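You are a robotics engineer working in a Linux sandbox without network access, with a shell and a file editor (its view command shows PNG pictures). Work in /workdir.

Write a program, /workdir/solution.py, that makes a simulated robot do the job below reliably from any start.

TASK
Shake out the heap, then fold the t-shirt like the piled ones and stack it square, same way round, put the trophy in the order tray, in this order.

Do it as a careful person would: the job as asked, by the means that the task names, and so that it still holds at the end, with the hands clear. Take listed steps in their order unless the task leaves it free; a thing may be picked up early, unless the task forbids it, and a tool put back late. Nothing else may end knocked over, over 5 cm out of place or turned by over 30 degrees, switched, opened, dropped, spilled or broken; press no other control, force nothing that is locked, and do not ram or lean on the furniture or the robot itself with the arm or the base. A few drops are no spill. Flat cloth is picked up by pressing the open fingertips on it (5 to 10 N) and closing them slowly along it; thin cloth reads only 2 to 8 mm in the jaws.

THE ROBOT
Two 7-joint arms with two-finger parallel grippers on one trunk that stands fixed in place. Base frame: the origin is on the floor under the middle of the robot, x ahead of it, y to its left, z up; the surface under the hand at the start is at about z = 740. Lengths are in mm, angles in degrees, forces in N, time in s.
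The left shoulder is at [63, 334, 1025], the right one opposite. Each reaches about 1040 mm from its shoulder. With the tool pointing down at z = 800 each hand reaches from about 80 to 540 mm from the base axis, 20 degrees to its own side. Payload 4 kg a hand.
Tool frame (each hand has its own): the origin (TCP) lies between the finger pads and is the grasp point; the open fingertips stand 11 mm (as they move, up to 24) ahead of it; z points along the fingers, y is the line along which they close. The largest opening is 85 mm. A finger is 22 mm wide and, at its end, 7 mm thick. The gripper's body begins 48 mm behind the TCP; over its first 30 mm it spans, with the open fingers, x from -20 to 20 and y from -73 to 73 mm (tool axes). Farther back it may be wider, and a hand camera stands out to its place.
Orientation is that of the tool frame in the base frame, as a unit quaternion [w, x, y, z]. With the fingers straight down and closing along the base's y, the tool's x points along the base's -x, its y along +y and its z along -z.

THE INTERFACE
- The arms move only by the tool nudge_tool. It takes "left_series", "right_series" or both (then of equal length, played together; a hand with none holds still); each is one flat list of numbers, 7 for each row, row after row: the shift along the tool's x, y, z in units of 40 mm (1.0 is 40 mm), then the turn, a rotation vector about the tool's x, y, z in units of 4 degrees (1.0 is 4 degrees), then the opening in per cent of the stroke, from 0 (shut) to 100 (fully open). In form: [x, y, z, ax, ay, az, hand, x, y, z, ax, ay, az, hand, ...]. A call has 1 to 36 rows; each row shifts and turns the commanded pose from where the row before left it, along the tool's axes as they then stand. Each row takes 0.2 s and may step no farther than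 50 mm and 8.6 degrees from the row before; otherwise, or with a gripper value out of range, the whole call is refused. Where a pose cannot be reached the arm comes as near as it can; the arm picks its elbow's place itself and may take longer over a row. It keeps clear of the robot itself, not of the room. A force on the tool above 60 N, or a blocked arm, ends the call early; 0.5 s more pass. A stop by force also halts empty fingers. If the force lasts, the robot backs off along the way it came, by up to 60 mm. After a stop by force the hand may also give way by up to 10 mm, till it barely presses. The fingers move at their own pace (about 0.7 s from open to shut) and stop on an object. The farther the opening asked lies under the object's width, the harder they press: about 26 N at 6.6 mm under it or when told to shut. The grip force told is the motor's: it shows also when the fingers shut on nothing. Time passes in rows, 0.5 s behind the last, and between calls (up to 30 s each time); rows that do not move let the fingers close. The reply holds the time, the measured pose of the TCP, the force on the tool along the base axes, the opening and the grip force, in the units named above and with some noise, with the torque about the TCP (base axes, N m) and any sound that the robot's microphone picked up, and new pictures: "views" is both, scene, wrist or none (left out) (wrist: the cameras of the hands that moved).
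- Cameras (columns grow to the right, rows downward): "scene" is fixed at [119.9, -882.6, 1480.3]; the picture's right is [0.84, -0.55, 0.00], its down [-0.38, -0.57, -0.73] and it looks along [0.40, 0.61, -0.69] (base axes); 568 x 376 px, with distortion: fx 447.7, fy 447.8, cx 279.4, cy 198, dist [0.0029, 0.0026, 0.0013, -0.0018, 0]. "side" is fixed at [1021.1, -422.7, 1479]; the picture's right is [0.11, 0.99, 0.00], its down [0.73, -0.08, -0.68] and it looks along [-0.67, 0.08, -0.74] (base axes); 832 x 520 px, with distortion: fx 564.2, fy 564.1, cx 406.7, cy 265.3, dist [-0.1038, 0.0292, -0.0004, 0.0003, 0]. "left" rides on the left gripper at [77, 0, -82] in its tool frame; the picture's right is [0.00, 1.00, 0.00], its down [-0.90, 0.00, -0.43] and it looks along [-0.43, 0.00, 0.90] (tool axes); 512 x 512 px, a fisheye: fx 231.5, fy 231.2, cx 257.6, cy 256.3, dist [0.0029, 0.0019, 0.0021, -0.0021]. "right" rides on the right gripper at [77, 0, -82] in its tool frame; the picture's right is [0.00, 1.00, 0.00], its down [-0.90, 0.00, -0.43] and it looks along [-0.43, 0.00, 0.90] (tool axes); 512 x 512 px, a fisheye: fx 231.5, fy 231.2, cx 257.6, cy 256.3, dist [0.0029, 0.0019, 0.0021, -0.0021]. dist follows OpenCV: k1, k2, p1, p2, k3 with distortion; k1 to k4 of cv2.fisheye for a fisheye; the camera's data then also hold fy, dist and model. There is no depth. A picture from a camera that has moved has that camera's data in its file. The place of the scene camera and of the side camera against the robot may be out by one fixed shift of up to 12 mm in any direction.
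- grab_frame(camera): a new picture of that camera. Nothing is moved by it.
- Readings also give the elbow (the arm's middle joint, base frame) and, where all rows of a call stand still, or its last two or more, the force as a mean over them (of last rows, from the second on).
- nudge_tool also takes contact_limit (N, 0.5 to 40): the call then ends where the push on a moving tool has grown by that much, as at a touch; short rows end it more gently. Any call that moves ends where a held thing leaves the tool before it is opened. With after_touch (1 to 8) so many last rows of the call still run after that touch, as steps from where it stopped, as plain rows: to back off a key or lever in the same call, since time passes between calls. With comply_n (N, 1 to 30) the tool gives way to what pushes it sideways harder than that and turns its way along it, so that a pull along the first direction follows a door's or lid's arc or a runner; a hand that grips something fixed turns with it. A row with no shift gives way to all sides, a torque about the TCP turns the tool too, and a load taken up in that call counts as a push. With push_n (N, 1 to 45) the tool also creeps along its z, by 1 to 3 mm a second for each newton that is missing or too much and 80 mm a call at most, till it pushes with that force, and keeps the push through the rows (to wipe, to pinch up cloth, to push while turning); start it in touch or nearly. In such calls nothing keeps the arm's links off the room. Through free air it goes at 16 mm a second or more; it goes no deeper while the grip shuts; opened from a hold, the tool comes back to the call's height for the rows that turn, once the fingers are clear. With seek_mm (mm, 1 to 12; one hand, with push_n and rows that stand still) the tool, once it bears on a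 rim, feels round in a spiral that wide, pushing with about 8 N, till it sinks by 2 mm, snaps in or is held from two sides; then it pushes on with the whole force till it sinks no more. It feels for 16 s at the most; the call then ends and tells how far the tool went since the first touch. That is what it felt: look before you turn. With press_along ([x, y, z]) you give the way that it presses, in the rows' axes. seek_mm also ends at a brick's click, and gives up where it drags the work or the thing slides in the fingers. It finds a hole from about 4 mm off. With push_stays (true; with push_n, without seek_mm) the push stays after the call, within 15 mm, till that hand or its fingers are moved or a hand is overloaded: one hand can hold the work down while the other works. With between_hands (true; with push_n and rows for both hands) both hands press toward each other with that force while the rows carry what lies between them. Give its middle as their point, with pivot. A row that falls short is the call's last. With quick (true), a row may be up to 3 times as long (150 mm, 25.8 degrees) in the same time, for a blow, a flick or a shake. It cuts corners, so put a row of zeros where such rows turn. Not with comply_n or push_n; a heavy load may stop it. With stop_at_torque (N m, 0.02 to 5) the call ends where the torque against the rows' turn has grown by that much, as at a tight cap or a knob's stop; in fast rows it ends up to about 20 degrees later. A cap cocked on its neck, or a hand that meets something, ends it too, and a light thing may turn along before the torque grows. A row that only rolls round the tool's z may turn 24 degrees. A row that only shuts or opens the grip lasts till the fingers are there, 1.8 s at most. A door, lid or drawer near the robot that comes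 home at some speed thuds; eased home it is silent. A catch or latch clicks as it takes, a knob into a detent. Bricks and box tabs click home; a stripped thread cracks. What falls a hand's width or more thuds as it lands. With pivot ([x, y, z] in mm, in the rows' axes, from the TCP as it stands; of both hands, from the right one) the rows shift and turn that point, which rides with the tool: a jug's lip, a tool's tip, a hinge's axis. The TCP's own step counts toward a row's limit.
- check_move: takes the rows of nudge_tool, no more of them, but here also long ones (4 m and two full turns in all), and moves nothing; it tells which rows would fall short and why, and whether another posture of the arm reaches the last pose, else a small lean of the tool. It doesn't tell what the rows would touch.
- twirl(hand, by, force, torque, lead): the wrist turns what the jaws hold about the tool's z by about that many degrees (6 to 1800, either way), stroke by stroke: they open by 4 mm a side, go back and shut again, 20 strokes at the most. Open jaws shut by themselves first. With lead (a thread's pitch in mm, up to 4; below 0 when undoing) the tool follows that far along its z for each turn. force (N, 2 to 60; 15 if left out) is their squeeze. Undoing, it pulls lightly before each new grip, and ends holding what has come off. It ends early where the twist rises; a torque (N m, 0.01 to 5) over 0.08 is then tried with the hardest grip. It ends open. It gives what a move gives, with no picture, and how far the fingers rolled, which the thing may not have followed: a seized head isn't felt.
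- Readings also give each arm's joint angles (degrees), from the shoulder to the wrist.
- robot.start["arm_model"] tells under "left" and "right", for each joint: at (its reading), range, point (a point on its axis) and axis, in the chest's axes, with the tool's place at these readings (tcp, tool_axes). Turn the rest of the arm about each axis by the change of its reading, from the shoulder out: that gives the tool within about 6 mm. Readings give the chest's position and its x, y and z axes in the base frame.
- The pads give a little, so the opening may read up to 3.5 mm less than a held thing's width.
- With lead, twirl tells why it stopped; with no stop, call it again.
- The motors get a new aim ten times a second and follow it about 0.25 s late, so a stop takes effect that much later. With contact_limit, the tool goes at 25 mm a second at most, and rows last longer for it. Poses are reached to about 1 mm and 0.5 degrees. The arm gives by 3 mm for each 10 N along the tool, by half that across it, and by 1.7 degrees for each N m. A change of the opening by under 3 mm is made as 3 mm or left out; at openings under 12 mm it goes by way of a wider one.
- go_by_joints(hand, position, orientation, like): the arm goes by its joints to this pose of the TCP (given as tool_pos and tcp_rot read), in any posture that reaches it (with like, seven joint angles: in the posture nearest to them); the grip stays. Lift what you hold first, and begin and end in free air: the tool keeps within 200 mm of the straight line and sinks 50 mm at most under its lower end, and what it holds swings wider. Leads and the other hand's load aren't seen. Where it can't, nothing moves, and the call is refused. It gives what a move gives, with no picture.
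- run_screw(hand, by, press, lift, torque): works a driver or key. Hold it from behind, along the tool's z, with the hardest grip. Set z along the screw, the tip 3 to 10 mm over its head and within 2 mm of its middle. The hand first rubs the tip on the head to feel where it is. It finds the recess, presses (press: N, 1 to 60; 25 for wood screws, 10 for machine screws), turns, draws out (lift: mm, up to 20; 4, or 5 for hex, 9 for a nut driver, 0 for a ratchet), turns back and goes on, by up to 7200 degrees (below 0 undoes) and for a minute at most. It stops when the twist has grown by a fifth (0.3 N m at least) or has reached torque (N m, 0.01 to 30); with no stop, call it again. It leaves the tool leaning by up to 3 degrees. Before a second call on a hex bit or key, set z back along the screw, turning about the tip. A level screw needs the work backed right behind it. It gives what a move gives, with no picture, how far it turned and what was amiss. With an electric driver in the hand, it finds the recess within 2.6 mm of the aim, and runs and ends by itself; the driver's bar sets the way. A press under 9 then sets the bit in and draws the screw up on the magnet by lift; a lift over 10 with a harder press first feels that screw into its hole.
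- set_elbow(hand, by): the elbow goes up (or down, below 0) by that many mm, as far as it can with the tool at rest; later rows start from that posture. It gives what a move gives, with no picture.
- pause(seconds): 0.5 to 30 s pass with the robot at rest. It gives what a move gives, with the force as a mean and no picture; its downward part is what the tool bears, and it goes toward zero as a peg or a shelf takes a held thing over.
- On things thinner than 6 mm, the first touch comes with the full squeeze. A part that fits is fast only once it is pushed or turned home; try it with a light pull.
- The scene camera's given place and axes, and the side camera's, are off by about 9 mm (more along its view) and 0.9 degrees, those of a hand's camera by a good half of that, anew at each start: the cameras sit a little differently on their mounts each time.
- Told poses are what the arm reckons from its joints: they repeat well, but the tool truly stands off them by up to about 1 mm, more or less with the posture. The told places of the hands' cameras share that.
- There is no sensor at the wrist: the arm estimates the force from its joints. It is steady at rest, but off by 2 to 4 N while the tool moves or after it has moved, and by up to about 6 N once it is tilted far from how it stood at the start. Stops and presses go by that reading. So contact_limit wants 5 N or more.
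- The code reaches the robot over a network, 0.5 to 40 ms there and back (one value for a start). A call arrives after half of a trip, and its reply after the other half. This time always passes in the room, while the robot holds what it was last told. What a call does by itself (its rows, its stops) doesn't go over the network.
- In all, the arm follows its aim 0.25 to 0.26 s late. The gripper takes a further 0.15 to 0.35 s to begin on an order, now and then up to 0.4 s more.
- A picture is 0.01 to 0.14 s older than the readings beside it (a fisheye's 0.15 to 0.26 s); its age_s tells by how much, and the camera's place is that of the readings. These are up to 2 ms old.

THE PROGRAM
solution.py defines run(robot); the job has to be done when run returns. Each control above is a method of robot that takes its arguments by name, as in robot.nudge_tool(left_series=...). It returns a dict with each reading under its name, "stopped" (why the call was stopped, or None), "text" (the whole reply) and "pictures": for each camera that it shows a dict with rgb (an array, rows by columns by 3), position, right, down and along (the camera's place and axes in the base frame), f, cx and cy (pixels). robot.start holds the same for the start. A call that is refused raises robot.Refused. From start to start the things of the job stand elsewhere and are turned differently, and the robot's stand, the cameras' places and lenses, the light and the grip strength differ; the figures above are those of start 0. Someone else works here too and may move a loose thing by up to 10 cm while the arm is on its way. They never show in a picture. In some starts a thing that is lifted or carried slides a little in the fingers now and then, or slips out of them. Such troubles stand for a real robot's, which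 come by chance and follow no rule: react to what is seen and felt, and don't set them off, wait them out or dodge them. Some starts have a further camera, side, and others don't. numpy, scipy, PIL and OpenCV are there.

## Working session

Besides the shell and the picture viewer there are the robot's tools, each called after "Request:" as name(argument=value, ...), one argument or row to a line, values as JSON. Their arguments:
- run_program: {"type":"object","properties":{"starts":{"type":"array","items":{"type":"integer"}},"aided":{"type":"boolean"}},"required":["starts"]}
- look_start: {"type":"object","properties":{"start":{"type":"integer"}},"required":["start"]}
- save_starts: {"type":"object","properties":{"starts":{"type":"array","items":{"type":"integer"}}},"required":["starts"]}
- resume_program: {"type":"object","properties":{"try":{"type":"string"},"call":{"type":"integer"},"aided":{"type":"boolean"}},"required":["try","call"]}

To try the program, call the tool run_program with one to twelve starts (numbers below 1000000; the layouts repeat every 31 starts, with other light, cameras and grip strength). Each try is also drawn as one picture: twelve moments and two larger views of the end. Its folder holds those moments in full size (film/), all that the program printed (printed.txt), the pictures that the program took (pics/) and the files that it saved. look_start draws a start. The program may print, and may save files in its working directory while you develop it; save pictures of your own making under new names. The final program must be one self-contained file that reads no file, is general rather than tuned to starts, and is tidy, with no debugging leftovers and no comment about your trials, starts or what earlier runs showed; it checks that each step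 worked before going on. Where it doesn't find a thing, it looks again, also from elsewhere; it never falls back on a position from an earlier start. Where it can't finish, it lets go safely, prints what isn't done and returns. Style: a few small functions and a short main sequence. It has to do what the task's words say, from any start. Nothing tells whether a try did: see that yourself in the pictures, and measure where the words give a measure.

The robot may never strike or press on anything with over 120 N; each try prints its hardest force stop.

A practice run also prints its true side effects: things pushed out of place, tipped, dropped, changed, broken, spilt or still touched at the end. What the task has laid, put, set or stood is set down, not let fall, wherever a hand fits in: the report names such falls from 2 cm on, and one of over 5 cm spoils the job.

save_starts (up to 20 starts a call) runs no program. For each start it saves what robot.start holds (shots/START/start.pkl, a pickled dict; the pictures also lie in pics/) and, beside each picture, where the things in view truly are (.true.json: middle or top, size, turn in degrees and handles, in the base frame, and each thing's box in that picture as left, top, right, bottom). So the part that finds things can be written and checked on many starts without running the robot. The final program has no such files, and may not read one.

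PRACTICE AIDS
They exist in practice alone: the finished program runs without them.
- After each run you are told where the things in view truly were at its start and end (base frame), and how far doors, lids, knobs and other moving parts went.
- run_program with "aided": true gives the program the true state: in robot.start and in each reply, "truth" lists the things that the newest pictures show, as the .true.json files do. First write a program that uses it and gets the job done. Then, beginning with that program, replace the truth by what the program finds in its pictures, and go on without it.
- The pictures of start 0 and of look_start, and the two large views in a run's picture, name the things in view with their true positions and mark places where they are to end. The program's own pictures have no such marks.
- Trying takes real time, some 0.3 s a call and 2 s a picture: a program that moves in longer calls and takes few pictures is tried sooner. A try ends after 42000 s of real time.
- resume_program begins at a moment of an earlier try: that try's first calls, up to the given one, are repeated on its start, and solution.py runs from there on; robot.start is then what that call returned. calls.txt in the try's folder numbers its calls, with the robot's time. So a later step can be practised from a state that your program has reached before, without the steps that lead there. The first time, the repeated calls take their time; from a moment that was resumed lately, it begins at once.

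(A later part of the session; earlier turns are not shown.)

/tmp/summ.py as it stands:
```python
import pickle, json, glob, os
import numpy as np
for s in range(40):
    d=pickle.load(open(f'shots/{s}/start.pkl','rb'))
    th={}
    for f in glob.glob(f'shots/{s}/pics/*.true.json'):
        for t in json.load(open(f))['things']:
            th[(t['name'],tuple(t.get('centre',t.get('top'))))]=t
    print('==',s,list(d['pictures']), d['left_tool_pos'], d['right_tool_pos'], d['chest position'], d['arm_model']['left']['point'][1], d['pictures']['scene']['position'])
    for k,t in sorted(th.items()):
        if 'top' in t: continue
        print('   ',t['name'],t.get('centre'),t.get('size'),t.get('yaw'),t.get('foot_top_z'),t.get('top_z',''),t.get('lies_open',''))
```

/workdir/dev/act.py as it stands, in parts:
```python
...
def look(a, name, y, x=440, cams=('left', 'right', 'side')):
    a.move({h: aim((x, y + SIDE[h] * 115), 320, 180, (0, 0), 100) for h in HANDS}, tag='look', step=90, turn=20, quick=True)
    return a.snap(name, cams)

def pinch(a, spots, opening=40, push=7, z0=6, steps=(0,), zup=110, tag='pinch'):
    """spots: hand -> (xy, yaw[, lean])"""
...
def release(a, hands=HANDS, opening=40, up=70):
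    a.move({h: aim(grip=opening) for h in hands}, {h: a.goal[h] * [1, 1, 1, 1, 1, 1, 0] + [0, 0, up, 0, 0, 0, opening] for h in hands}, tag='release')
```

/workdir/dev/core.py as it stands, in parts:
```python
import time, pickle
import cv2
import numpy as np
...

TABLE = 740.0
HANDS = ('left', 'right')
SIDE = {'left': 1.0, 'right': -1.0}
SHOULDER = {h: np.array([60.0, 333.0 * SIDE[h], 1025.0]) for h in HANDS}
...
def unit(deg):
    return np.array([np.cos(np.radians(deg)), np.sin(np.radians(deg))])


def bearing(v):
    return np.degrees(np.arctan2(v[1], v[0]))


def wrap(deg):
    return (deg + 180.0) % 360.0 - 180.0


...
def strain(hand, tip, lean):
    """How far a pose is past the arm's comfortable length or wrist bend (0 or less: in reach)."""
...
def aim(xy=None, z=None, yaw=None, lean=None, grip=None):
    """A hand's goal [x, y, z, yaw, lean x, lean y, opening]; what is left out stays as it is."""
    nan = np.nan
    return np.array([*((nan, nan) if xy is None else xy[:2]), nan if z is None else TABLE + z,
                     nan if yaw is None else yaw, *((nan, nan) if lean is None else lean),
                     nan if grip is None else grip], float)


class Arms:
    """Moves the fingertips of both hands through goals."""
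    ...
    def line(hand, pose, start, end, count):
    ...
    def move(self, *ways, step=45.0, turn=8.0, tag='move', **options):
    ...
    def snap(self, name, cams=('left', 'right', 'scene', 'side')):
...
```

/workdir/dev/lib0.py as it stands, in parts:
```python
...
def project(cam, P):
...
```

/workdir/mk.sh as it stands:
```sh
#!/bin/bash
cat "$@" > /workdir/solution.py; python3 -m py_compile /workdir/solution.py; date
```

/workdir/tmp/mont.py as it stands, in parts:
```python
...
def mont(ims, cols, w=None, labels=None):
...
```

View /workdir/tmp/a.jpg

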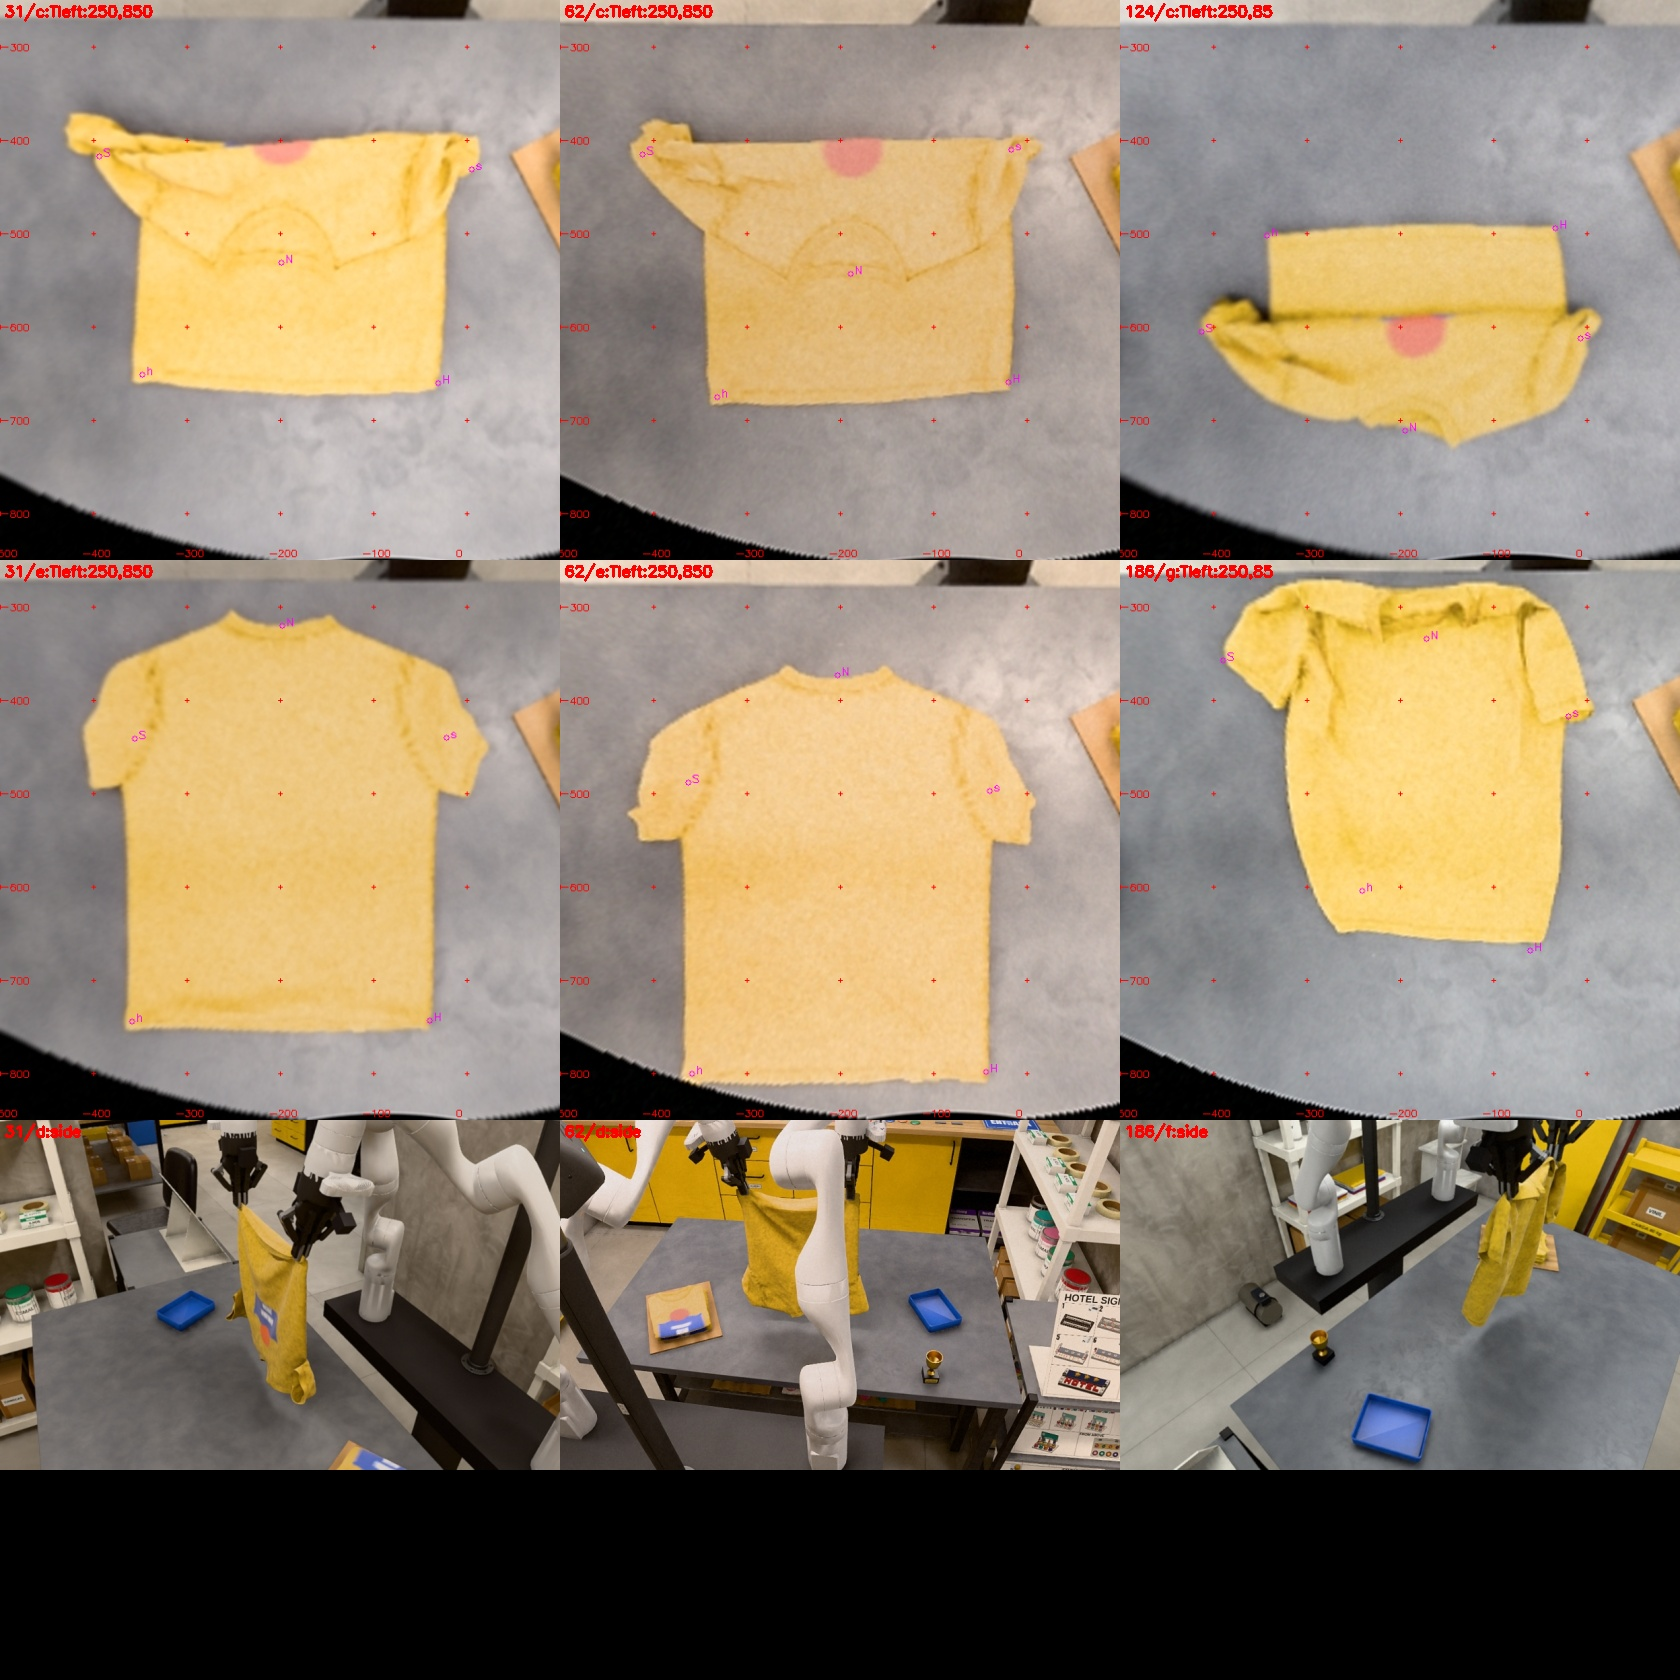

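```bash
cd /workdir; for s in 0 31 62 93 124 155 186 217; do echo == $s; grep -E "pinch (down|shut)" runs/008_start$s/printed.txt | sed -E 's/J\[[^]]*\]//g' | cut -c1-150; done; python3 tmp/summ.py | head -33
```

```text
== 0
[pinch down] t=6.5 real=30  | l [447,-109,6] F[-1,0,2] w33.9 g0  | r [576,-266,6] F[0,2,4] w33.6 g0 
[pinch shut] t=9.8 real=189  | l [447,-109,6] F[0,-2,6] w3.9 g26  | r [576,-265,6] F[-1,0,8] w3.6 g26 
[pinch down] t=28.0 real=550  | l [644,-39,6] F[0,1,2] w34.5 g0  | r [661,-309,6] F[2,0,0] w34.5 g0 
[pinch shut] t=31.3 real=672  | l [644,-41,5] F[-2,0,7] w3.3 g26  | r [662,-308,4] F[1,2,7] w3.9 g26 
== 31
[pinch down] t=5.5 real=28  | l [447,-108,7] F[0,0,2] w33.7 g0  | r [577,-266,6] F[1,1,1] w34.0 g0 
[pinch shut] t=11.8 real=296  | l [446,-109,6] F[-1,0,7] w5.3 g7  | r [578,-265,4] F[-1,1,8] w4.0 g34 
[pinch down] t=27.1 real=636  | l [645,-54,6] F[0,-1,1] w34.0 g0  | r [637,-326,7] F[-1,0,-1] w34.3 g0 
[pinch shut] t=33.4 real=823  | l [645,-56,5] F[0,-2,8] w4.3 g5  | r [638,-326,4] F[0,1,7] w5.3 g7 
== 62
[pinch down] t=7.3 real=31  | l [447,-108,6] F[0,2,0] w34.0 g1  | r [575,-266,6] F[0,-1,1] w33.6 g0 
[pinch shut] t=14.5 real=343  | l [448,-110,6] F[-1,1,7] w3.6 g35  | r [576,-265,5] F[-1,-2,7] w4.8 g9 
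[pinch down] t=32.3 real=749  | l [646,-41,6] F[0,0,1] w34.0 g0  | r [659,-309,6] F[0,-2,0] w34.4 g0 
[pinch shut] t=34.5 real=811  | l [646,-44,5] F[-1,1,6] w3.1 g35  | r [661,-309,3] F[-1,-1,7] w3.6 g35 
== 93
[pinch down] t=5.4 real=28  | l [448,-108,7] F[-1,2,1] w34.0 g0  | r [576,-266,6] F[1,0,0] w34.4 g0 
[pinch shut] t=9.4 real=205  | l [448,-109,6] F[0,0,6] w4.0 g30  | r [578,-266,3] F[1,0,8] w4.3 g30 
[pinch down] t=26.4 real=608  | l [711,-126,8] F[-3,2,4] w34.4 g0  | r [683,-277,8] F[1,2,4] w34.8 g1 
[pinch shut] t=28.6 real=684  | l [711,-127,7] F[-3,2,6] w0.0 g23  | r [683,-276,8] F[-1,2,7] w2.4 g30 
== 124
[pinch down] t=5.9 real=33  | l [447,-107,6] F[2,0,-1] w34.0 g0  | r [576,-266,5] F[0,0,1] w34.3 g0 
[pinch shut] t=13.2 real=360  | l [448,-110,7] F[-1,-2,6] w5.9 g7  | r [577,-265,5] F[-1,0,7] w5.9 g5 
[pinch down] t=30.8 real=758  | l [694,-80,7] F[0,0,-1] w34.3 g0  | r [668,-340,6] F[0,0,2] w34.6 g0 
[pinch shut] t=33.2 real=830  | l [694,-83,6] F[-1,0,6] w2.0 g42  | r [668,-340,7] F[-1,0,7] w3.6 g43 
== 155
[pinch down] t=5.5 real=29  | l [448,-107,7] F[1,1,0] w34.4 g0  | r [575,-266,6] F[0,0,2] w34.4 g0 
[pinch shut] t=13.2 real=362  | l [447,-110,6] F[0,2,7] w4.0 g31  | r [576,-266,3] F[0,0,8] w5.6 g5 
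[pinch down] t=30.9 real=919  | l [440,-84,321] F[1,2,1] w84.8 g0  | r [527,-268,16] F[0,0,1] w25.6 g0 
[pinch shut] t=32.8 real=939  | l [440,-84,321] F[1,2,1] w84.8 g0  | r [527,-268,13] F[0,0,2] w0.0 g25 
== 186
[pinch down] t=5.8 real=30  | l [447,-108,6] F[0,0,3] w34.0 g0  | r [575,-265,6] F[0,0,0] w34.5 g0 
[pinch shut] t=12.1 real=335  | l [447,-110,6] F[-2,1,7] w6.5 g7  | r [575,-265,5] F[-2,1,7] w3.5 g20 
[pinch down] t=29.1 real=745  | l [691,-114,8] F[0,-1,4] w33.5 g0  | r [663,-313,9] F[-1,1,4] w34.0 g0 
[pinch shut] t=35.4 real=959  | l [691,-115,7] F[-1,-1,7] w7.5 g3  | r [663,-313,9] F[-1,1,8] w8.5 g3 
== 217
[pinch down] t=7.1 real=30  | l [447,-108,6] F[0,0,3] w34.0 g1  | r [576,-265,5] F[0,1,0] w33.6 g0 
[pinch shut] t=13.5 real=310  | l [447,-110,6] F[-1,-2,7] w7.1 g6  | r [577,-266,4] F[-1,1,7] w4.3 g24 
[pinch down] t=29.7 real=722  | l [439,-86,320] F[-2,-1,1] w85.3 g0  | r [527,-273,14] F[2,2,0] w25.2 g0 
[pinch shut] t=36.1 real=905  | l [439,-86,320] F[-2,-1,1] w85.3 g0  | r [527,-273,5] F[-2,1,6] w6.9 g3 
python3.13: can't open file '/workdir/tmp/summ.py': [Errno 2] No such file or directory
```

```bash
cd /workdir; ls . tmp dev /tmp/*.py 2>/dev/null; python3 - <<'E'
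import json,glob
for s in range(31):
    T={}
    for f in glob.glob(f'shots/{s}/pics/*.true.json'):
        d=json.load(open(f))
        for t in (d if isinstance(d,list) else d.get('things',[])):
            T.setdefault(t['name'],t)
    if s==0: print({k:{a:b for a,b in v.items() if a!='box'} for k,v in T.items()})
E
```

```text
/tmp/summ.py

.:
__pycache__
dev
mk.sh
pics
runs
shots
solution.py
start0
tmp

dev:
act.py
core.py
e1.py
e2.py
e3.py
e4.py
e5.py
lib0.py

tmp:
a.jpg
b.jpg
c.jpg
mont.py
summ2.py
v.py
{'printed yellow t-shirt': {'name': 'printed yellow t-shirt', 'centre': [513.0, -181.0, 772.0], 'corners': [[442.0, -81.0, 744.0], [412.0, -130.0, 744.0], [561.0, -298.0, 748.0], [611.0, -225.0, 742.0]], 'top_z': 851.0, 'own_corners': [[434.0, -185.0, 741.0], [506.0, -176.0, 741.0], [562.0, -279.0, 741.0], [458.0, -104.0, 741.0]], 'lies_open': 0.21, 'neck': [597.0, -203.0, 745.0]}, 'trophy': {'name': 'trophy', 'centre': [333.0, -581.0, 785.0], 'size': [44.0, 44.0, 90.0], 'yaw': -84.0, 'tilt': 0, 'foot_top_z': [740.0, 830.0]}, 'order tray': {'name': 'order tray', 'top': [598.0, -602.0, 744.0], 'size': [108.0, 148.0], 'yaw': -64.0}, 'folded yellow t-shirt': {'name': 'folded yellow t-shirt', 'centre': [479.0, 208.0, 777.0], 'size': [189.0, 229.0, 21.0], 'yaw': -61.0, 'tilt': 0, 'foot_top_z': [767.0, 788.0]}, 'shirt board': {'name': 'shirt board', 'centre': [486.0, 208.0, 743.0], 'size': [220.0, 280.0, 6.0], 'yaw': -62.0, 'tilt': 0, 'foot_top_z': [740.0, 746.0]}}
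```

```bash
cd /workdir; cat > tmp/lay.py <<'E'
import json,glob,numpy as np,cv2,sys
sys.path.insert(0,'/workdir/tmp')
from mont import mont
def things(s):
    T={}
    for f in sorted(glob.glob(f'/workdir/shots/{s}/pics/*.true.json')):
        d=json.load(open(f))
        for t in (d if isinstance(d,list) else d.get('things',[])):
            if t['name'].startswith('folded') and t['centre'][2]<765: continue
            T.setdefault(t['name'].split()[0],t)
    return T
def rect(c,size,yaw):
    a=np.radians(yaw); u=np.array([np.cos(a),np.sin(a)]); v=np.array([-u[1],u[0]])
    return np.array([np.array(c[:2])+i*u*size[0]/2+j*v*size[1]/2 for i,j in((1,1),(1,-1),(-1,-1),(-1,1))])
if __name__=='__main__':
    ims=[]
    for s in range(31):
        T=things(s); im=np.full((200,340,3),255,np.uint8)
        px=lambda p:np.stack([(650-np.asarray(p)[...,1])/4,(1000-np.asarray(p)[...,0])/4],-1).astype(np.int32)
        cv2.line(im,tuple(px([270,650])),tuple(px([270,-700])),(0,0,0),1)
        for y in range(-600,601,200): cv2.line(im,tuple(px([200,y])),tuple(px([1000,y])),(225,225,225) if y else (150,150,150),1)
        for x in range(400,1000,200): cv2.line(im,tuple(px([x,650])),tuple(px([x,-700])),(225,225,225),1)
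        for k,c in(('shirt',(0,100,180)),('folded',(0,200,220)),('order',(255,0,0)),('trophy',(0,0,255))):
            if k in T: cv2.polylines(im,[px(rect(T[k].get('centre',T[k].get('top')),T[k]['size'],T[k]['yaw']))],True,c,2)
        if 'printed' in T:
            t=T['printed']; cv2.circle(im,tuple(px(t['centre'])),29,(0,160,0),1); cv2.line(im,tuple(px(t['centre'])),tuple(px(t['neck'])),(0,160,0),2)
        ims.append(im)
    cv2.imwrite('/workdir/tmp/a.jpg',mont(ims,5,340,[str(s) for s in range(31)]))
E
python3 tmp/lay.py; cat tmp/mont.py
```

```text
import sys, cv2, numpy as np
def mont(ims, cols, w=None, labels=None):
    out=[]
    w=w or ims[0].shape[1]
    ims=[cv2.resize(i,(w,int(i.shape[0]*w/i.shape[1])),interpolation=cv2.INTER_AREA if i.shape[1]>w else cv2.INTER_CUBIC) for i in ims]
    h=max(i.shape[0] for i in ims)
    rows=(len(ims)+cols-1)//cols
    M=np.zeros((rows*h,cols*w,3),np.uint8)
    for k,i in enumerate(ims):
        if i.ndim==2: i=cv2.cvtColor(i,cv2.COLOR_GRAY2BGR)
        r,c=divmod(k,cols)
        M[r*h:r*h+i.shape[0],c*w:(c+1)*w]=i
        if labels: cv2.putText(M,str(labels[k]),(c*w+4,r*h+16),0,0.5,(0,0,255),2)
    return M
if __name__=='__main__':
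    import os
    out=sys.argv[1]; cols=int(sys.argv[2]); w=int(sys.argv[3]); fs=sys.argv[4:]
    cv2.imwrite(out,mont([cv2.imread(f) for f in fs],cols,w,['/'.join(f.replace('/pics','').split('/')[-2:])[:-4] for f in fs]))
```

View /workdir/tmp/a.jpg

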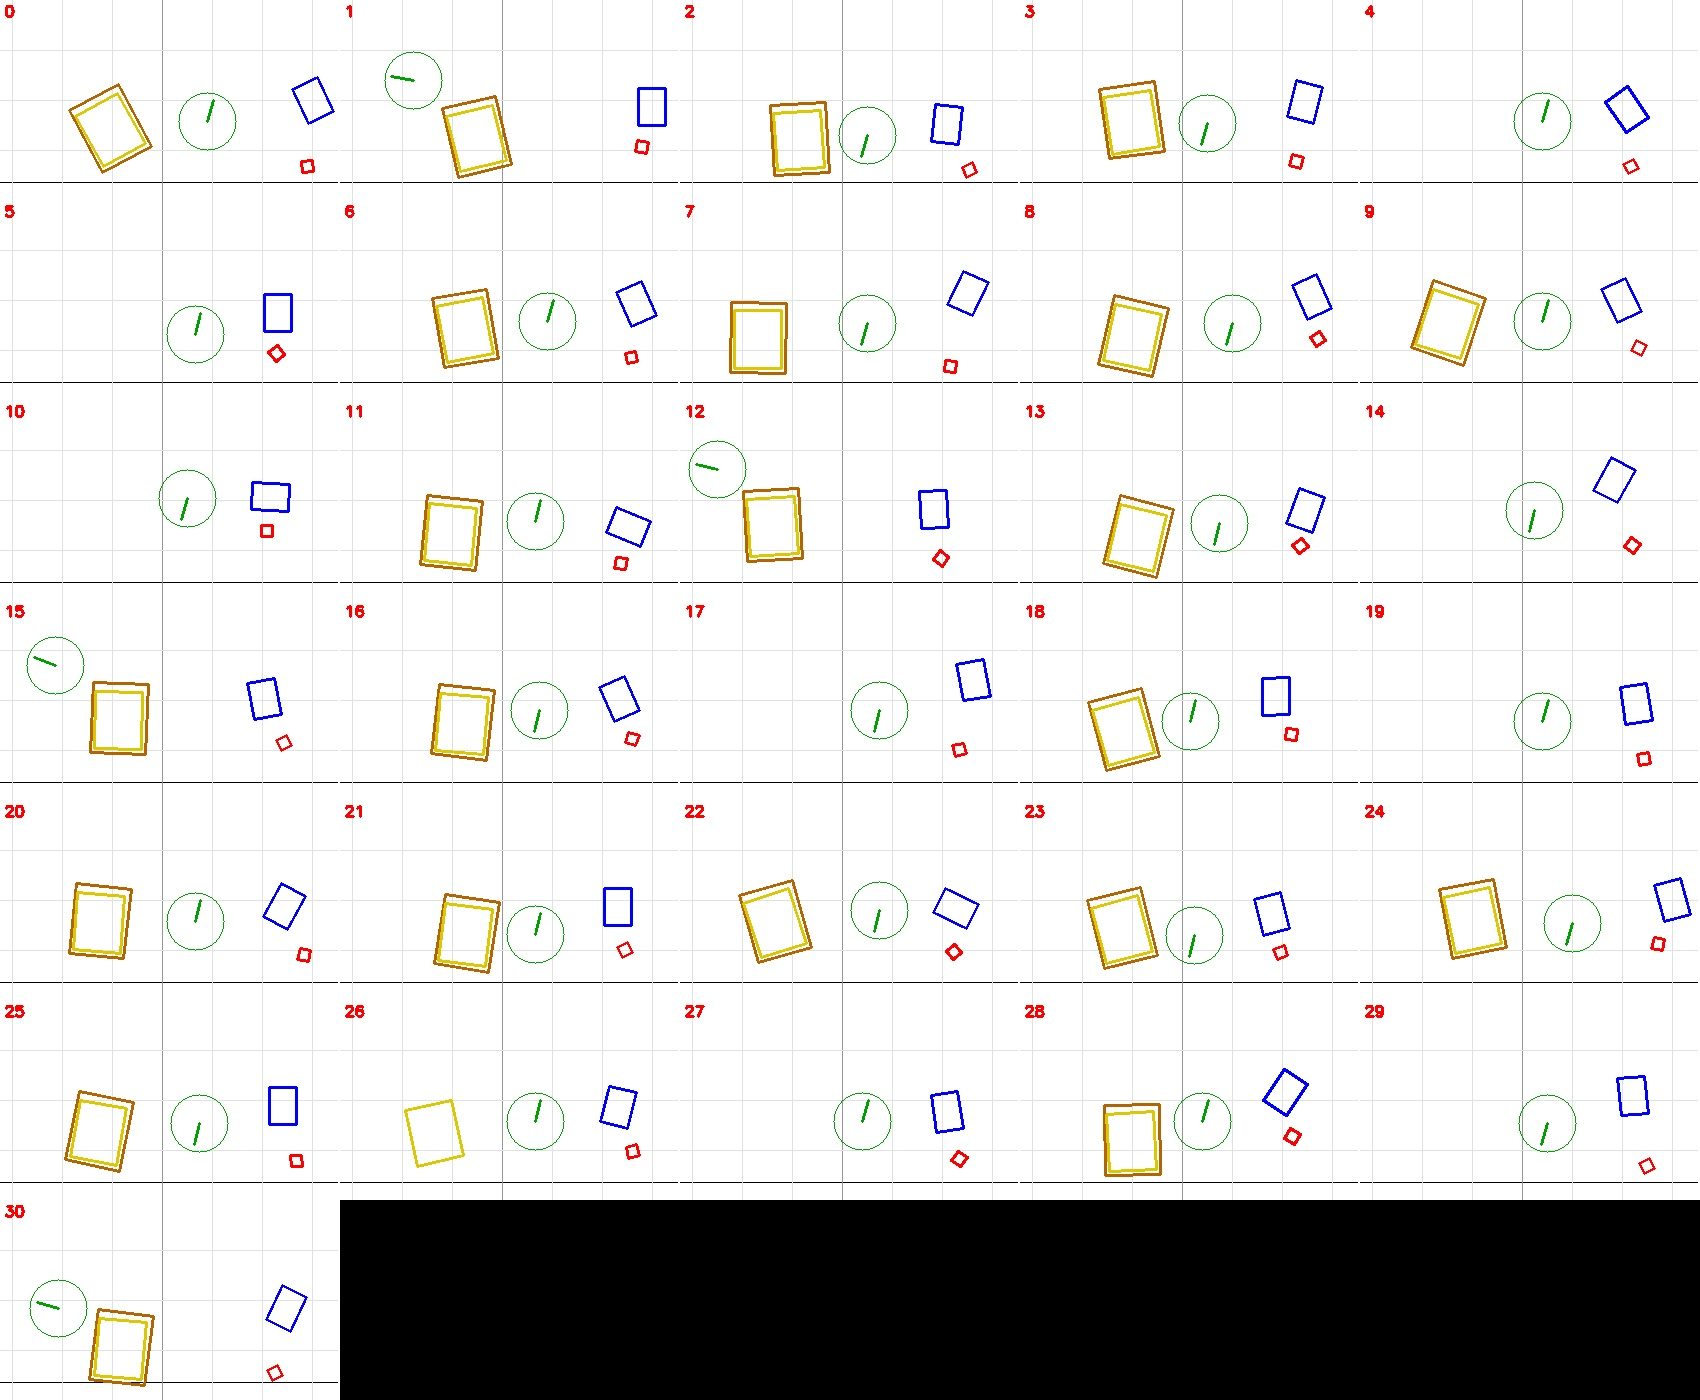

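```bash
cd /workdir; python3 - <<'E'
import re
s=open('dev/core.py').read()
s=s.replace("import time, pickle\n","import time, pickle, builtins\n")
s=s.replace("TABLE = 740.0\n","""def print(*a, **k):
    with open('log.txt', 'a') as f:
        builtins.print(*a, file=f)


TABLE = 740.0
""",1)
open('dev/core.py','w').write(s)
E
cat > dev/e6.py <<'E'

def stance(hand, xy, closing, yaw=None):
    """Yaw and lean for a pinch that closes along the bearing 'closing', both fingertips level."""
    tip = np.array([*xy[:2], TABLE + 5])
    away = bearing(tip - SHOULDER[hand])
    want = away + 175 if yaw is None else yaw
    best = None
    for off in range(-45, 46, 5):
        y = want + wrap(2 * (closing + off + 90 - want)) / 2
        d = unit(y) * np.sign(unit(y) @ unit(away))
        for lean in range(0, 50):
            if strain(hand, tip, lean * d) <= -3:
                cost = lean ** 2 + 0.5 * off ** 2
                if best is None or cost < best[0]:
                    best = cost, y, lean * d
                break
    return best[1:]

def side_fold(a, O, ang, side, sleeve, hem, name, z_end=14, k=0.8, f=92):
    u, v = unit(ang), unit(ang + 90) * side
    near, far = ('right', 'left') if side > 0 else ('left', 'right')
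    pts = {near: sleeve, far: hem}
    spots = {h: (O + p[0] * u + p[1] * v, *stance(h, O + p[0] * u + p[1] * v, ang + 90)) for h, p in pts.items()}
    print(spots)
    pinch(a, spots)
    ways = []
    for t in np.linspace(0, 1, 7)[1:]:
        w = {}
        for h, p in pts.items():
            r = p[1] - f
            w[h] = aim(O + p[0] * u + (f + r * np.cos(np.pi * t)) * v, 6 + (z_end - 6) * t + k * r * np.sin(np.pi * t), None, spots[h][2] * (1 - t))
        ways.append(w)
    a.move(*ways[:3], step=30, tag='fold')
    a.snap(name + '1', ('side', 'scene', near))
    a.move(*ways[3:], step=30, tag='fold')
    a.snap(name + '2', ('side', 'scene', near))
    release(a)

def run(robot):
    a = Arms(robot)
    O, ang = np.array([308.0, -198.0]), 0
    side_fold(a, O, ang, -1, (112, 197), (418, 152), 'f')
    look(a, 'f3', -198, cams=('left', 'right', 'side', 'scene'))
    side_fold(a, O, ang, 1, (120, 200), (418, 152), 'g', z_end=20)
    look(a, 'g3', -198, cams=('left', 'right', 'side', 'scene'))
E
./mk.sh dev/core.py dev/act.py dev/e6.py
```

```text
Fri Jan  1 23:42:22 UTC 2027
```

Request:
resume_program(
  try="008_start31",
  call=22,
  aided=true,
)

```text
start 31: the program crashed; ended at 49 s after 1 calls; force stops 0; side effects: none; picture: runs/009_start31/film.png
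truly, at the start (base frame, mm): printed yellow t-shirt middle [513.0, -181.0, 772.0], its own corners (two of the hem, then the upper outer ends) [[434.0, -185.0, 741.0], [506.0, -176.0, 741.0], [562.0, -279.0, 741.0], [458.0, -104.0, 741.0]], the middle of its top edge [597.0, -203.0, 745.0], 21% lying open; trophy middle [333.0, -581.0, 785.0], turned -84.0 degrees; order tray top [598.0, -602.0, 744.0], turned -64.0 degrees; order tray middle [598.0, -602.0, 755.0], turned -64.0 degrees; folded yellow t-shirt middle [479.0, 208.0, 777.0], turned -61.0 degrees; folded yellow t-shirt middle [491.0, 202.0, 756.0], turned -64.0 degrees; shirt board middle [486.0, 208.0, 743.0], turned -62.0 degrees
truly, at the end (base frame, mm): printed yellow t-shirt middle [521.0, -196.0, 745.0], its own corners (two of the hem, then the upper outer ends) [[743.0, -40.0, 746.0], [744.0, -359.0, 744.0], [441.0, -356.0, 741.0], [440.0, -22.0, 741.0]], the middle of its top edge [320.0, -198.0, 742.0], 94% lying open; trophy middle [333.0, -581.0, 785.0], turned -84.0 degrees; order tray top [598.0, -602.0, 744.0], turned -64.0 degrees; order tray middle [598.0, -602.0, 755.0], turned -64.0 degrees
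Traceback (most recent call last):
  File "solution.py", line 297, in run
    side_fold(a, O, ang, -1, (112, 197), (418, 152), 'f')
    ~~~~~~~~~^^^^^^^^^^^^^^^^^^^^^^^^^^^^^^^^^^^^^^^^^^^^
  File "solution.py", line 280, in side_fold
    pinch(a, spots)
    ~~~~~^^^^^^^^^^
  File "solution.py", line 242, in pinch
    a.move({h: aim(s[0], zup, s[1], s[2] if len(s) > 2 else (0, 0), opening) for h, s in spots.items()}, tag=tag + ' over', step=90, turn=20, quick=True)
    ~~~~~~^^^^^^^^^^^^^^^^^^^^^^^^^^^^^^^^^^^^^^^^^^^^^^^^^^^^^^^^^^^^^^^^^^^^^^^^^^^^^^^^^^^^^^^^^^^^^^^^^^^^^^^^^^^^^^^^^^^^^^^^^^^^^^^^^^^^^^^^^^^^^^^
  File "solution.py", line 161, in move
    raise Trouble('short')
<run_path>.Trouble: short
```

```bash
cd /workdir; ls runs/009_start31; cat runs/009_start31/log.txt | cut -c1-900
```

```text
calls.txt
film
film.png
log.txt
printed.txt
solution.py
{'left': (array([ 420., -395.]), np.float64(155.0), array([ 22.65769468, -10.56545654])), 'right': (array([ 726., -350.]), np.float64(180.0), array([ 0., -0.]))}
[pinch over] t=48.5 real=2  | l [422,-339,150] F[-1,0,0] w34.3 g0 J[77,60,35,40,-19,68,-38] | r [727,-349,112] F[0,0,-2] w34.3 g0 J[-5,59,-11,42,9,79,-2]
SHORT ['left'] {'left': array([ 420., -395.,  850.,  155.,   23.,  -11.,   40.]), 'right': array([ 726., -350.,  850.,  180.,    0.,   -0.,   40.])} time_s: 48.5
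left_tool_pos: [415.0, -335.6, 911.6]
left_tcp_rot: [0.049, 0.969, -0.174, 0.171]
left_wrist_force: [-0.7, -0.2, 0.0]
left_torque: [0.07, 0.0, 0.1]
left_gripper_width: 34.3
left_gripper_force: 0.0
left_joint angles: [77.4, 60.1, 34.6, 40.5, -18.7, 67.6, -37.9]
left_elbow: [146.0, -25.9, 1231.2]
left hand out of reach, approached as far as the arm can: row 5 (row 5: the arm would meet the other arm; short by 68.0 mm and 8.0 degrees)
right_tool_pos: [727.4, -349.5, 874.5]
right_tcp_rot: [-0.001, 1.0, -0.001, -0.001]
right_wrist_force: [0.3, 0.1, -1.8]
right_torque: [0.04, 0.06, 0.05]
right_gripper_width: 34.3
right_gripper_force: 0.0
right_joint angles: [-5.2, 59.2, -10.9, 42.0, 9.4, 79.4, -2.3]
right_elbow: [418.8, -367.9, 1241.1]
left joints allow a turn about the tool's z of: [230.0, -150.0]
right joints allow a turn about the tool's z of: [0.0, -190.0]
chest position: [-0.1, 0.1, 1024.6]
chest axes: [[1.0, 0.0, 0.0], [0.0, 1.0, 0.0], [0.0, 0.0, 1.0]]
```

```bash
cd /workdir; cat > dev/e6.py <<'E'

def side_fold(a, O, ang, side, sleeve, hem, name, z_end=14, k=0.8, f=92):
    u, v = unit(ang), unit(ang + 90) * side
    near, far = ('right', 'left') if side > 0 else ('left', 'right')
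    pts = {near: sleeve, far: hem}
    at = {h: O + p[0] * u + p[1] * v for h, p in pts.items()}
    lean = 25 * unit(-50) if side < 0 else np.zeros(2)
    spots = {near: (at[near], 180 + 45 * side, lean), far: (at[far], 180, np.zeros(2))}
    print(spots)
    a.move({near: aim(at[near] - 100 * v, 110, spots[near][1], lean, 40), far: aim(at[far], 110, 180, (0, 0), 40)}, step=90, turn=20, quick=True)
    pinch(a, spots, zup=45)
    ways = []
    for t in np.linspace(0, 1, 7)[1:]:
        w = {}
        for h, p in pts.items():
            r = p[1] - f
            w[h] = aim(O + p[0] * u + (f + r * np.cos(np.pi * t)) * v, 6 + (z_end - 6) * t + k * r * np.sin(np.pi * t), 180 + (spots[h][1] - 180) * (1 - 1.7 * t), spots[h][2] * (1 - t))
        ways.append(w)
    a.move(*ways[:3], step=30, tag='fold')
    a.snap(name + '1', ('side', 'scene', near))
    a.move(*ways[3:], step=30, tag='fold')
    a.snap(name + '2', ('side', 'scene', near))
    release(a)

def run(robot):
    a = Arms(robot)
    O, ang = np.array([308.0, -198.0]), 0
    side_fold(a, O, ang, -1, (105, 190), (418, 152), 'f')
    look(a, 'f3', -198, cams=('left', 'right', 'side', 'scene'))
    side_fold(a, O, ang, 1, (110, 192), (418, 152), 'g', z_end=20)
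    look(a, 'g3', -198, cams=('left', 'right', 'side', 'scene'))
E
./mk.sh dev/core.py dev/act.py dev/e6.py
```

```text
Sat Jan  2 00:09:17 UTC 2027
```

Request:
resume_program(
  try="008_start31",
  call=22,
  aided=true,
)

```text
start 31: the program ran to its end; ended at 77 s after 36 calls; force stops 0; side effects: none; picture: runs/010_start31/film.png
truly, at the start (base frame, mm): printed yellow t-shirt middle [513.0, -181.0, 772.0], its own corners (two of the hem, then the upper outer ends) [[434.0, -185.0, 741.0], [506.0, -176.0, 741.0], [562.0, -279.0, 741.0], [458.0, -104.0, 741.0]], the middle of its top edge [597.0, -203.0, 745.0], 21% lying open; trophy middle [333.0, -581.0, 785.0], turned -84.0 degrees; order tray top [598.0, -602.0, 744.0], turned -64.0 degrees; order tray middle [598.0, -602.0, 755.0], turned -64.0 degrees; folded yellow t-shirt middle [479.0, 208.0, 777.0], turned -61.0 degrees; folded yellow t-shirt middle [491.0, 202.0, 756.0], turned -64.0 degrees; shirt board middle [486.0, 208.0, 743.0], turned -62.0 degrees
truly, at the end (base frame, mm): printed yellow t-shirt middle [520.0, -196.0, 750.0], its own corners (two of the hem, then the upper outer ends) [[747.0, -175.0, 766.0], [744.0, -199.0, 761.0], [417.0, -230.0, 763.0], [442.0, -187.0, 772.0]], the middle of its top edge [322.0, -207.0, 742.0], 44% lying open; trophy middle [333.0, -581.0, 785.0], turned -84.0 degrees; order tray top [598.0, -602.0, 744.0], turned -64.0 degrees; folded yellow t-shirt middle [479.0, 208.0, 777.0], turned -61.0 degrees; folded yellow t-shirt middle [491.0, 202.0, 756.0], turned -64.0 degrees; shirt board middle [486.0, 208.0, 743.0], turned -62.0 degrees
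```

```bash
cd /workdir; sed -E 's/J\[[^]]*\]//g' runs/010_start31/log.txt | cut -c1-200; python3 tmp/v.py 010_start31 4 420 f1:side f2:side f3:Tleft:250,850,-500,100,1.2 f3:side g1:side g2:side g3:Tleft:250,850,-500,100,1.2 g3:side
```

```text
{'left': (array([ 413., -388.]), 135, array([ 16.06969024, -19.15111108])), 'right': (array([ 726., -350.]), 180, array([0., 0.]))}
[move] t=48.6 real=2  | l [412,-289,112] F[-1,-1,1] w33.7 g0  | r [727,-350,111] F[0,0,-2] w34.3 g0 
[pinch over] t=50.3 real=4  | l [413,-388,45] F[0,-2,1] w33.7 g0  | r [726,-349,44] F[0,0,-1] w34.3 g0 
[pinch down] t=51.4 real=25  | l [413,-388,9] F[0,-3,3] w33.7 g1  | r [726,-350,6] F[0,1,0] w34.3 g0 
[pinch shut] t=53.7 real=95  | l [416,-390,8] F[2,-2,8] w2.3 g34  | r [727,-348,4] F[0,2,6] w2.3 g34 
[fold] t=55.4 real=156  | l [412,-289,83] F[0,-2,1] w2.3 g34  | r [725,-291,53] F[-1,1,0] w2.3 g34 
[snap f1] {'centre': [519.0, -193.0, 755.0], 'corners': [[744.0, -55.0, 747.0], [379.0, -29.0, 748.0], [327.0, -292.0, 753.0], [742.0, -310.0, 753.0]], 'top_z': 838.0, 'own_corners': [[744.0, -55.0, 7
[fold] t=57.2 real=212  | l [414,-192,14] F[0,-1,1] w2.3 g34  | r [726,-230,14] F[0,1,0] w2.3 g34 
[snap f2] {'centre': [519.0, -172.0, 746.0], 'corners': [[379.0, -29.0, 748.0], [304.0, -257.0, 742.0], [743.0, -283.0, 745.0], [744.0, -55.0, 747.0]], 'top_z': 775.0, 'own_corners': [[744.0, -55.0, 7
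[release] t=58.3 real=242  | l [412,-192,84] F[0,0,-1] w34.3 g0  | r [726,-230,85] F[1,-1,-1] w34.3 g0 
[look] t=60.7 real=249  | l [440,-83,319] F[0,0,0] w85.1 g0  | r [440,-313,319] F[-1,-1,-1] w85.1 g0 
[snap f3] {'centre': [519.0, -172.0, 746.0], 'corners': [[379.0, -28.0, 748.0], [304.0, -257.0, 742.0], [743.0, -284.0, 742.0], [744.0, -55.0, 747.0]], 'top_z': 777.0, 'own_corners': [[744.0, -55.0, 7
{'right': (array([418.,  -6.]), 225, array([0., 0.])), 'left': (array([726., -46.]), 180, array([0., 0.]))}
[move] t=62.9 real=255  | l [726,-47,112] F[-1,-1,0] w34.3 g0  | r [418,-107,111] F[0,1,0] w34.0 g0 
[pinch over] t=65.0 real=257  | l [726,-47,46] F[0,-1,2] w34.3 g0  | r [418,-5,44] F[1,-1,-1] w34.0 g0 
[pinch down] t=66.8 real=286  | l [726,-44,5] F[-1,-1,1] w34.3 g0  | r [417,-6,7] F[1,-1,-1] w34.0 g0 
[pinch shut] t=69.0 real=350  | l [727,-46,4] F[-2,-1,7] w2.0 g33  | r [420,-6,4] F[3,-1,7] w2.0 g34 
[fold] t=70.7 real=410  | l [725,-103,56] F[1,0,1] w2.0 g34  | r [415,-106,89] F[2,2,-2] w2.0 g34 
[snap g1] {'centre': [519.0, -178.0, 756.0], 'corners': [[747.0, -92.0, 755.0], [335.0, -111.0, 745.0], [308.0, -258.0, 742.0], [747.0, -269.0, 742.0]], 'top_z': 841.0, 'own_corners': [[748.0, -103.0,
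[fold] t=72.7 real=474  | l [726,-167,21] F[0,-1,1] w2.0 g34  | r [418,-207,20] F[0,1,0] w2.0 g34 
[snap g2] {'centre': [519.0, -198.0, 749.0], 'corners': [[746.0, -122.0, 752.0], [332.0, -123.0, 748.0], [308.0, -258.0, 742.0], [747.0, -269.0, 742.0]], 'top_z': 785.0, 'own_corners': [[746.0, -161.0
[release] t=74.6 real=512  | l [725,-166,88] F[0,0,0] w34.0 g0  | r [418,-206,90] F[0,0,-1] w34.0 g0 
[look] t=76.9 real=515  | l [441,-81,319] F[-1,-1,0] w85.1 g0  | r [441,-313,319] F[0,0,0] w85.1 g0 
[snap g3] {'centre': [520.0, -196.0, 750.0], 'corners': [[746.0, -119.0, 750.0], [332.0, -122.0, 747.0], [308.0, -258.0, 742.0], [747.0, -269.0, 742.0]], 'top_z': 789.0, 'own_corners': [[747.0, -175.0
```

View /workdir/tmp/a.jpg

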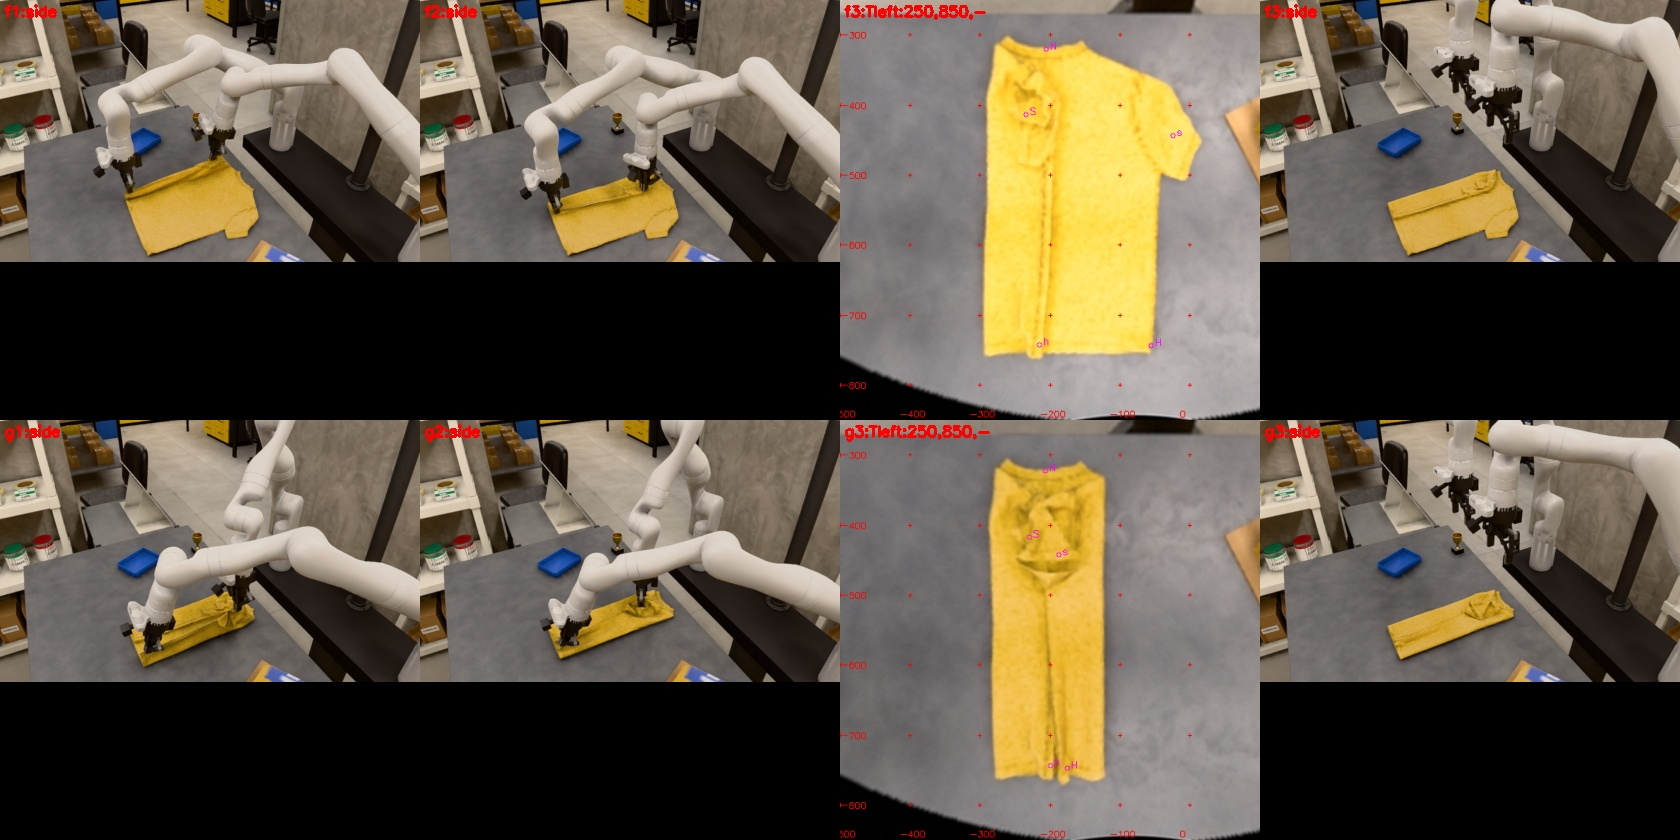

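```bash
cd /workdir; cat > tmp/c.py <<'E'
import sys,pickle,cv2,numpy as np
sys.path.insert(0,'/workdir/tmp'); sys.path.insert(0,'/workdir/dev')
from mont import mont
from lib0 import project
# c.py cols width  run/name:cam:x,y,z,radius   -> zoomed crop round a 3D point
ims=[];lab=[]
for a in sys.argv[3:]:
    n,c,p=a.split(':'); p=[float(v) for v in p.split(',')]
    cam=pickle.load(open(f'/workdir/runs/{n}.pkl','rb'))['pics'][c]
    q=project(cam,np.array(p[:3])); r=cam['f']*p[3]/np.linalg.norm(np.array(p[:3])-cam['position'])
    W=int(sys.argv[2]); s=W/(2*r)
    ims.append(cv2.warpAffine(cam['rgb'][...,::-1].copy(),np.array([[s,0,W/2-s*q[0]],[0,s,W*.4-s*q[1]]]),(W,int(W*.8)),flags=cv2.INTER_CUBIC)); lab.append(n[-12:]+':'+c)
cv2.imwrite('/workdir/tmp/a.jpg',mont(ims,int(sys.argv[1]),int(sys.argv[2]),lab))
E
R=010_start31; python3 tmp/c.py 3 480 $R/f1:side:420,-290,770,170 $R/f2:side:420,-220,760,170 $R/f3:right:420,-220,760,150 $R/g3:side:420,-200,760,170 $R/g3:scene:420,-200,760,170 $R/g3:left:420,-200,760,150; grep snap runs/$R/log.txt | sed -E "s/.*top_z/top_z/"
```

```text
top_z': 838.0, 'own_corners': [[744.0, -55.0, 747.0], [741.0, -291.0, 797.0], [413.0, -311.0, 788.0], [444.0, -24.0, 741.0]], 'lies_open': 0.76, 'neck': [320.0, -206.0, 742.0]}
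top_z': 775.0, 'own_corners': [[744.0, -55.0, 747.0], [741.0, -230.0, 757.0], [415.0, -222.0, 765.0], [444.0, -24.0, 741.0]], 'lies_open': 0.68, 'neck': [320.0, -206.0, 742.0]}
top_z': 777.0, 'own_corners': [[744.0, -55.0, 747.0], [742.0, -215.0, 763.0], [414.0, -234.0, 764.0], [444.0, -24.0, 741.0]], 'lies_open': 0.68, 'neck': [320.0, -206.0, 742.0]}
top_z': 841.0, 'own_corners': [[748.0, -103.0, 797.0], [744.0, -200.0, 762.0], [417.0, -231.0, 764.0], [430.0, -101.0, 806.0]], 'lies_open': 0.52, 'neck': [322.0, -207.0, 742.0]}
top_z': 785.0, 'own_corners': [[746.0, -161.0, 757.0], [744.0, -199.0, 761.0], [419.0, -228.0, 761.0], [436.0, -200.0, 765.0]], 'lies_open': 0.44, 'neck': [322.0, -207.0, 742.0]}
top_z': 789.0, 'own_corners': [[747.0, -175.0, 766.0], [744.0, -199.0, 761.0], [417.0, -230.0, 763.0], [442.0, -187.0, 772.0]], 'lies_open': 0.44, 'neck': [322.0, -207.0, 742.0]}
```

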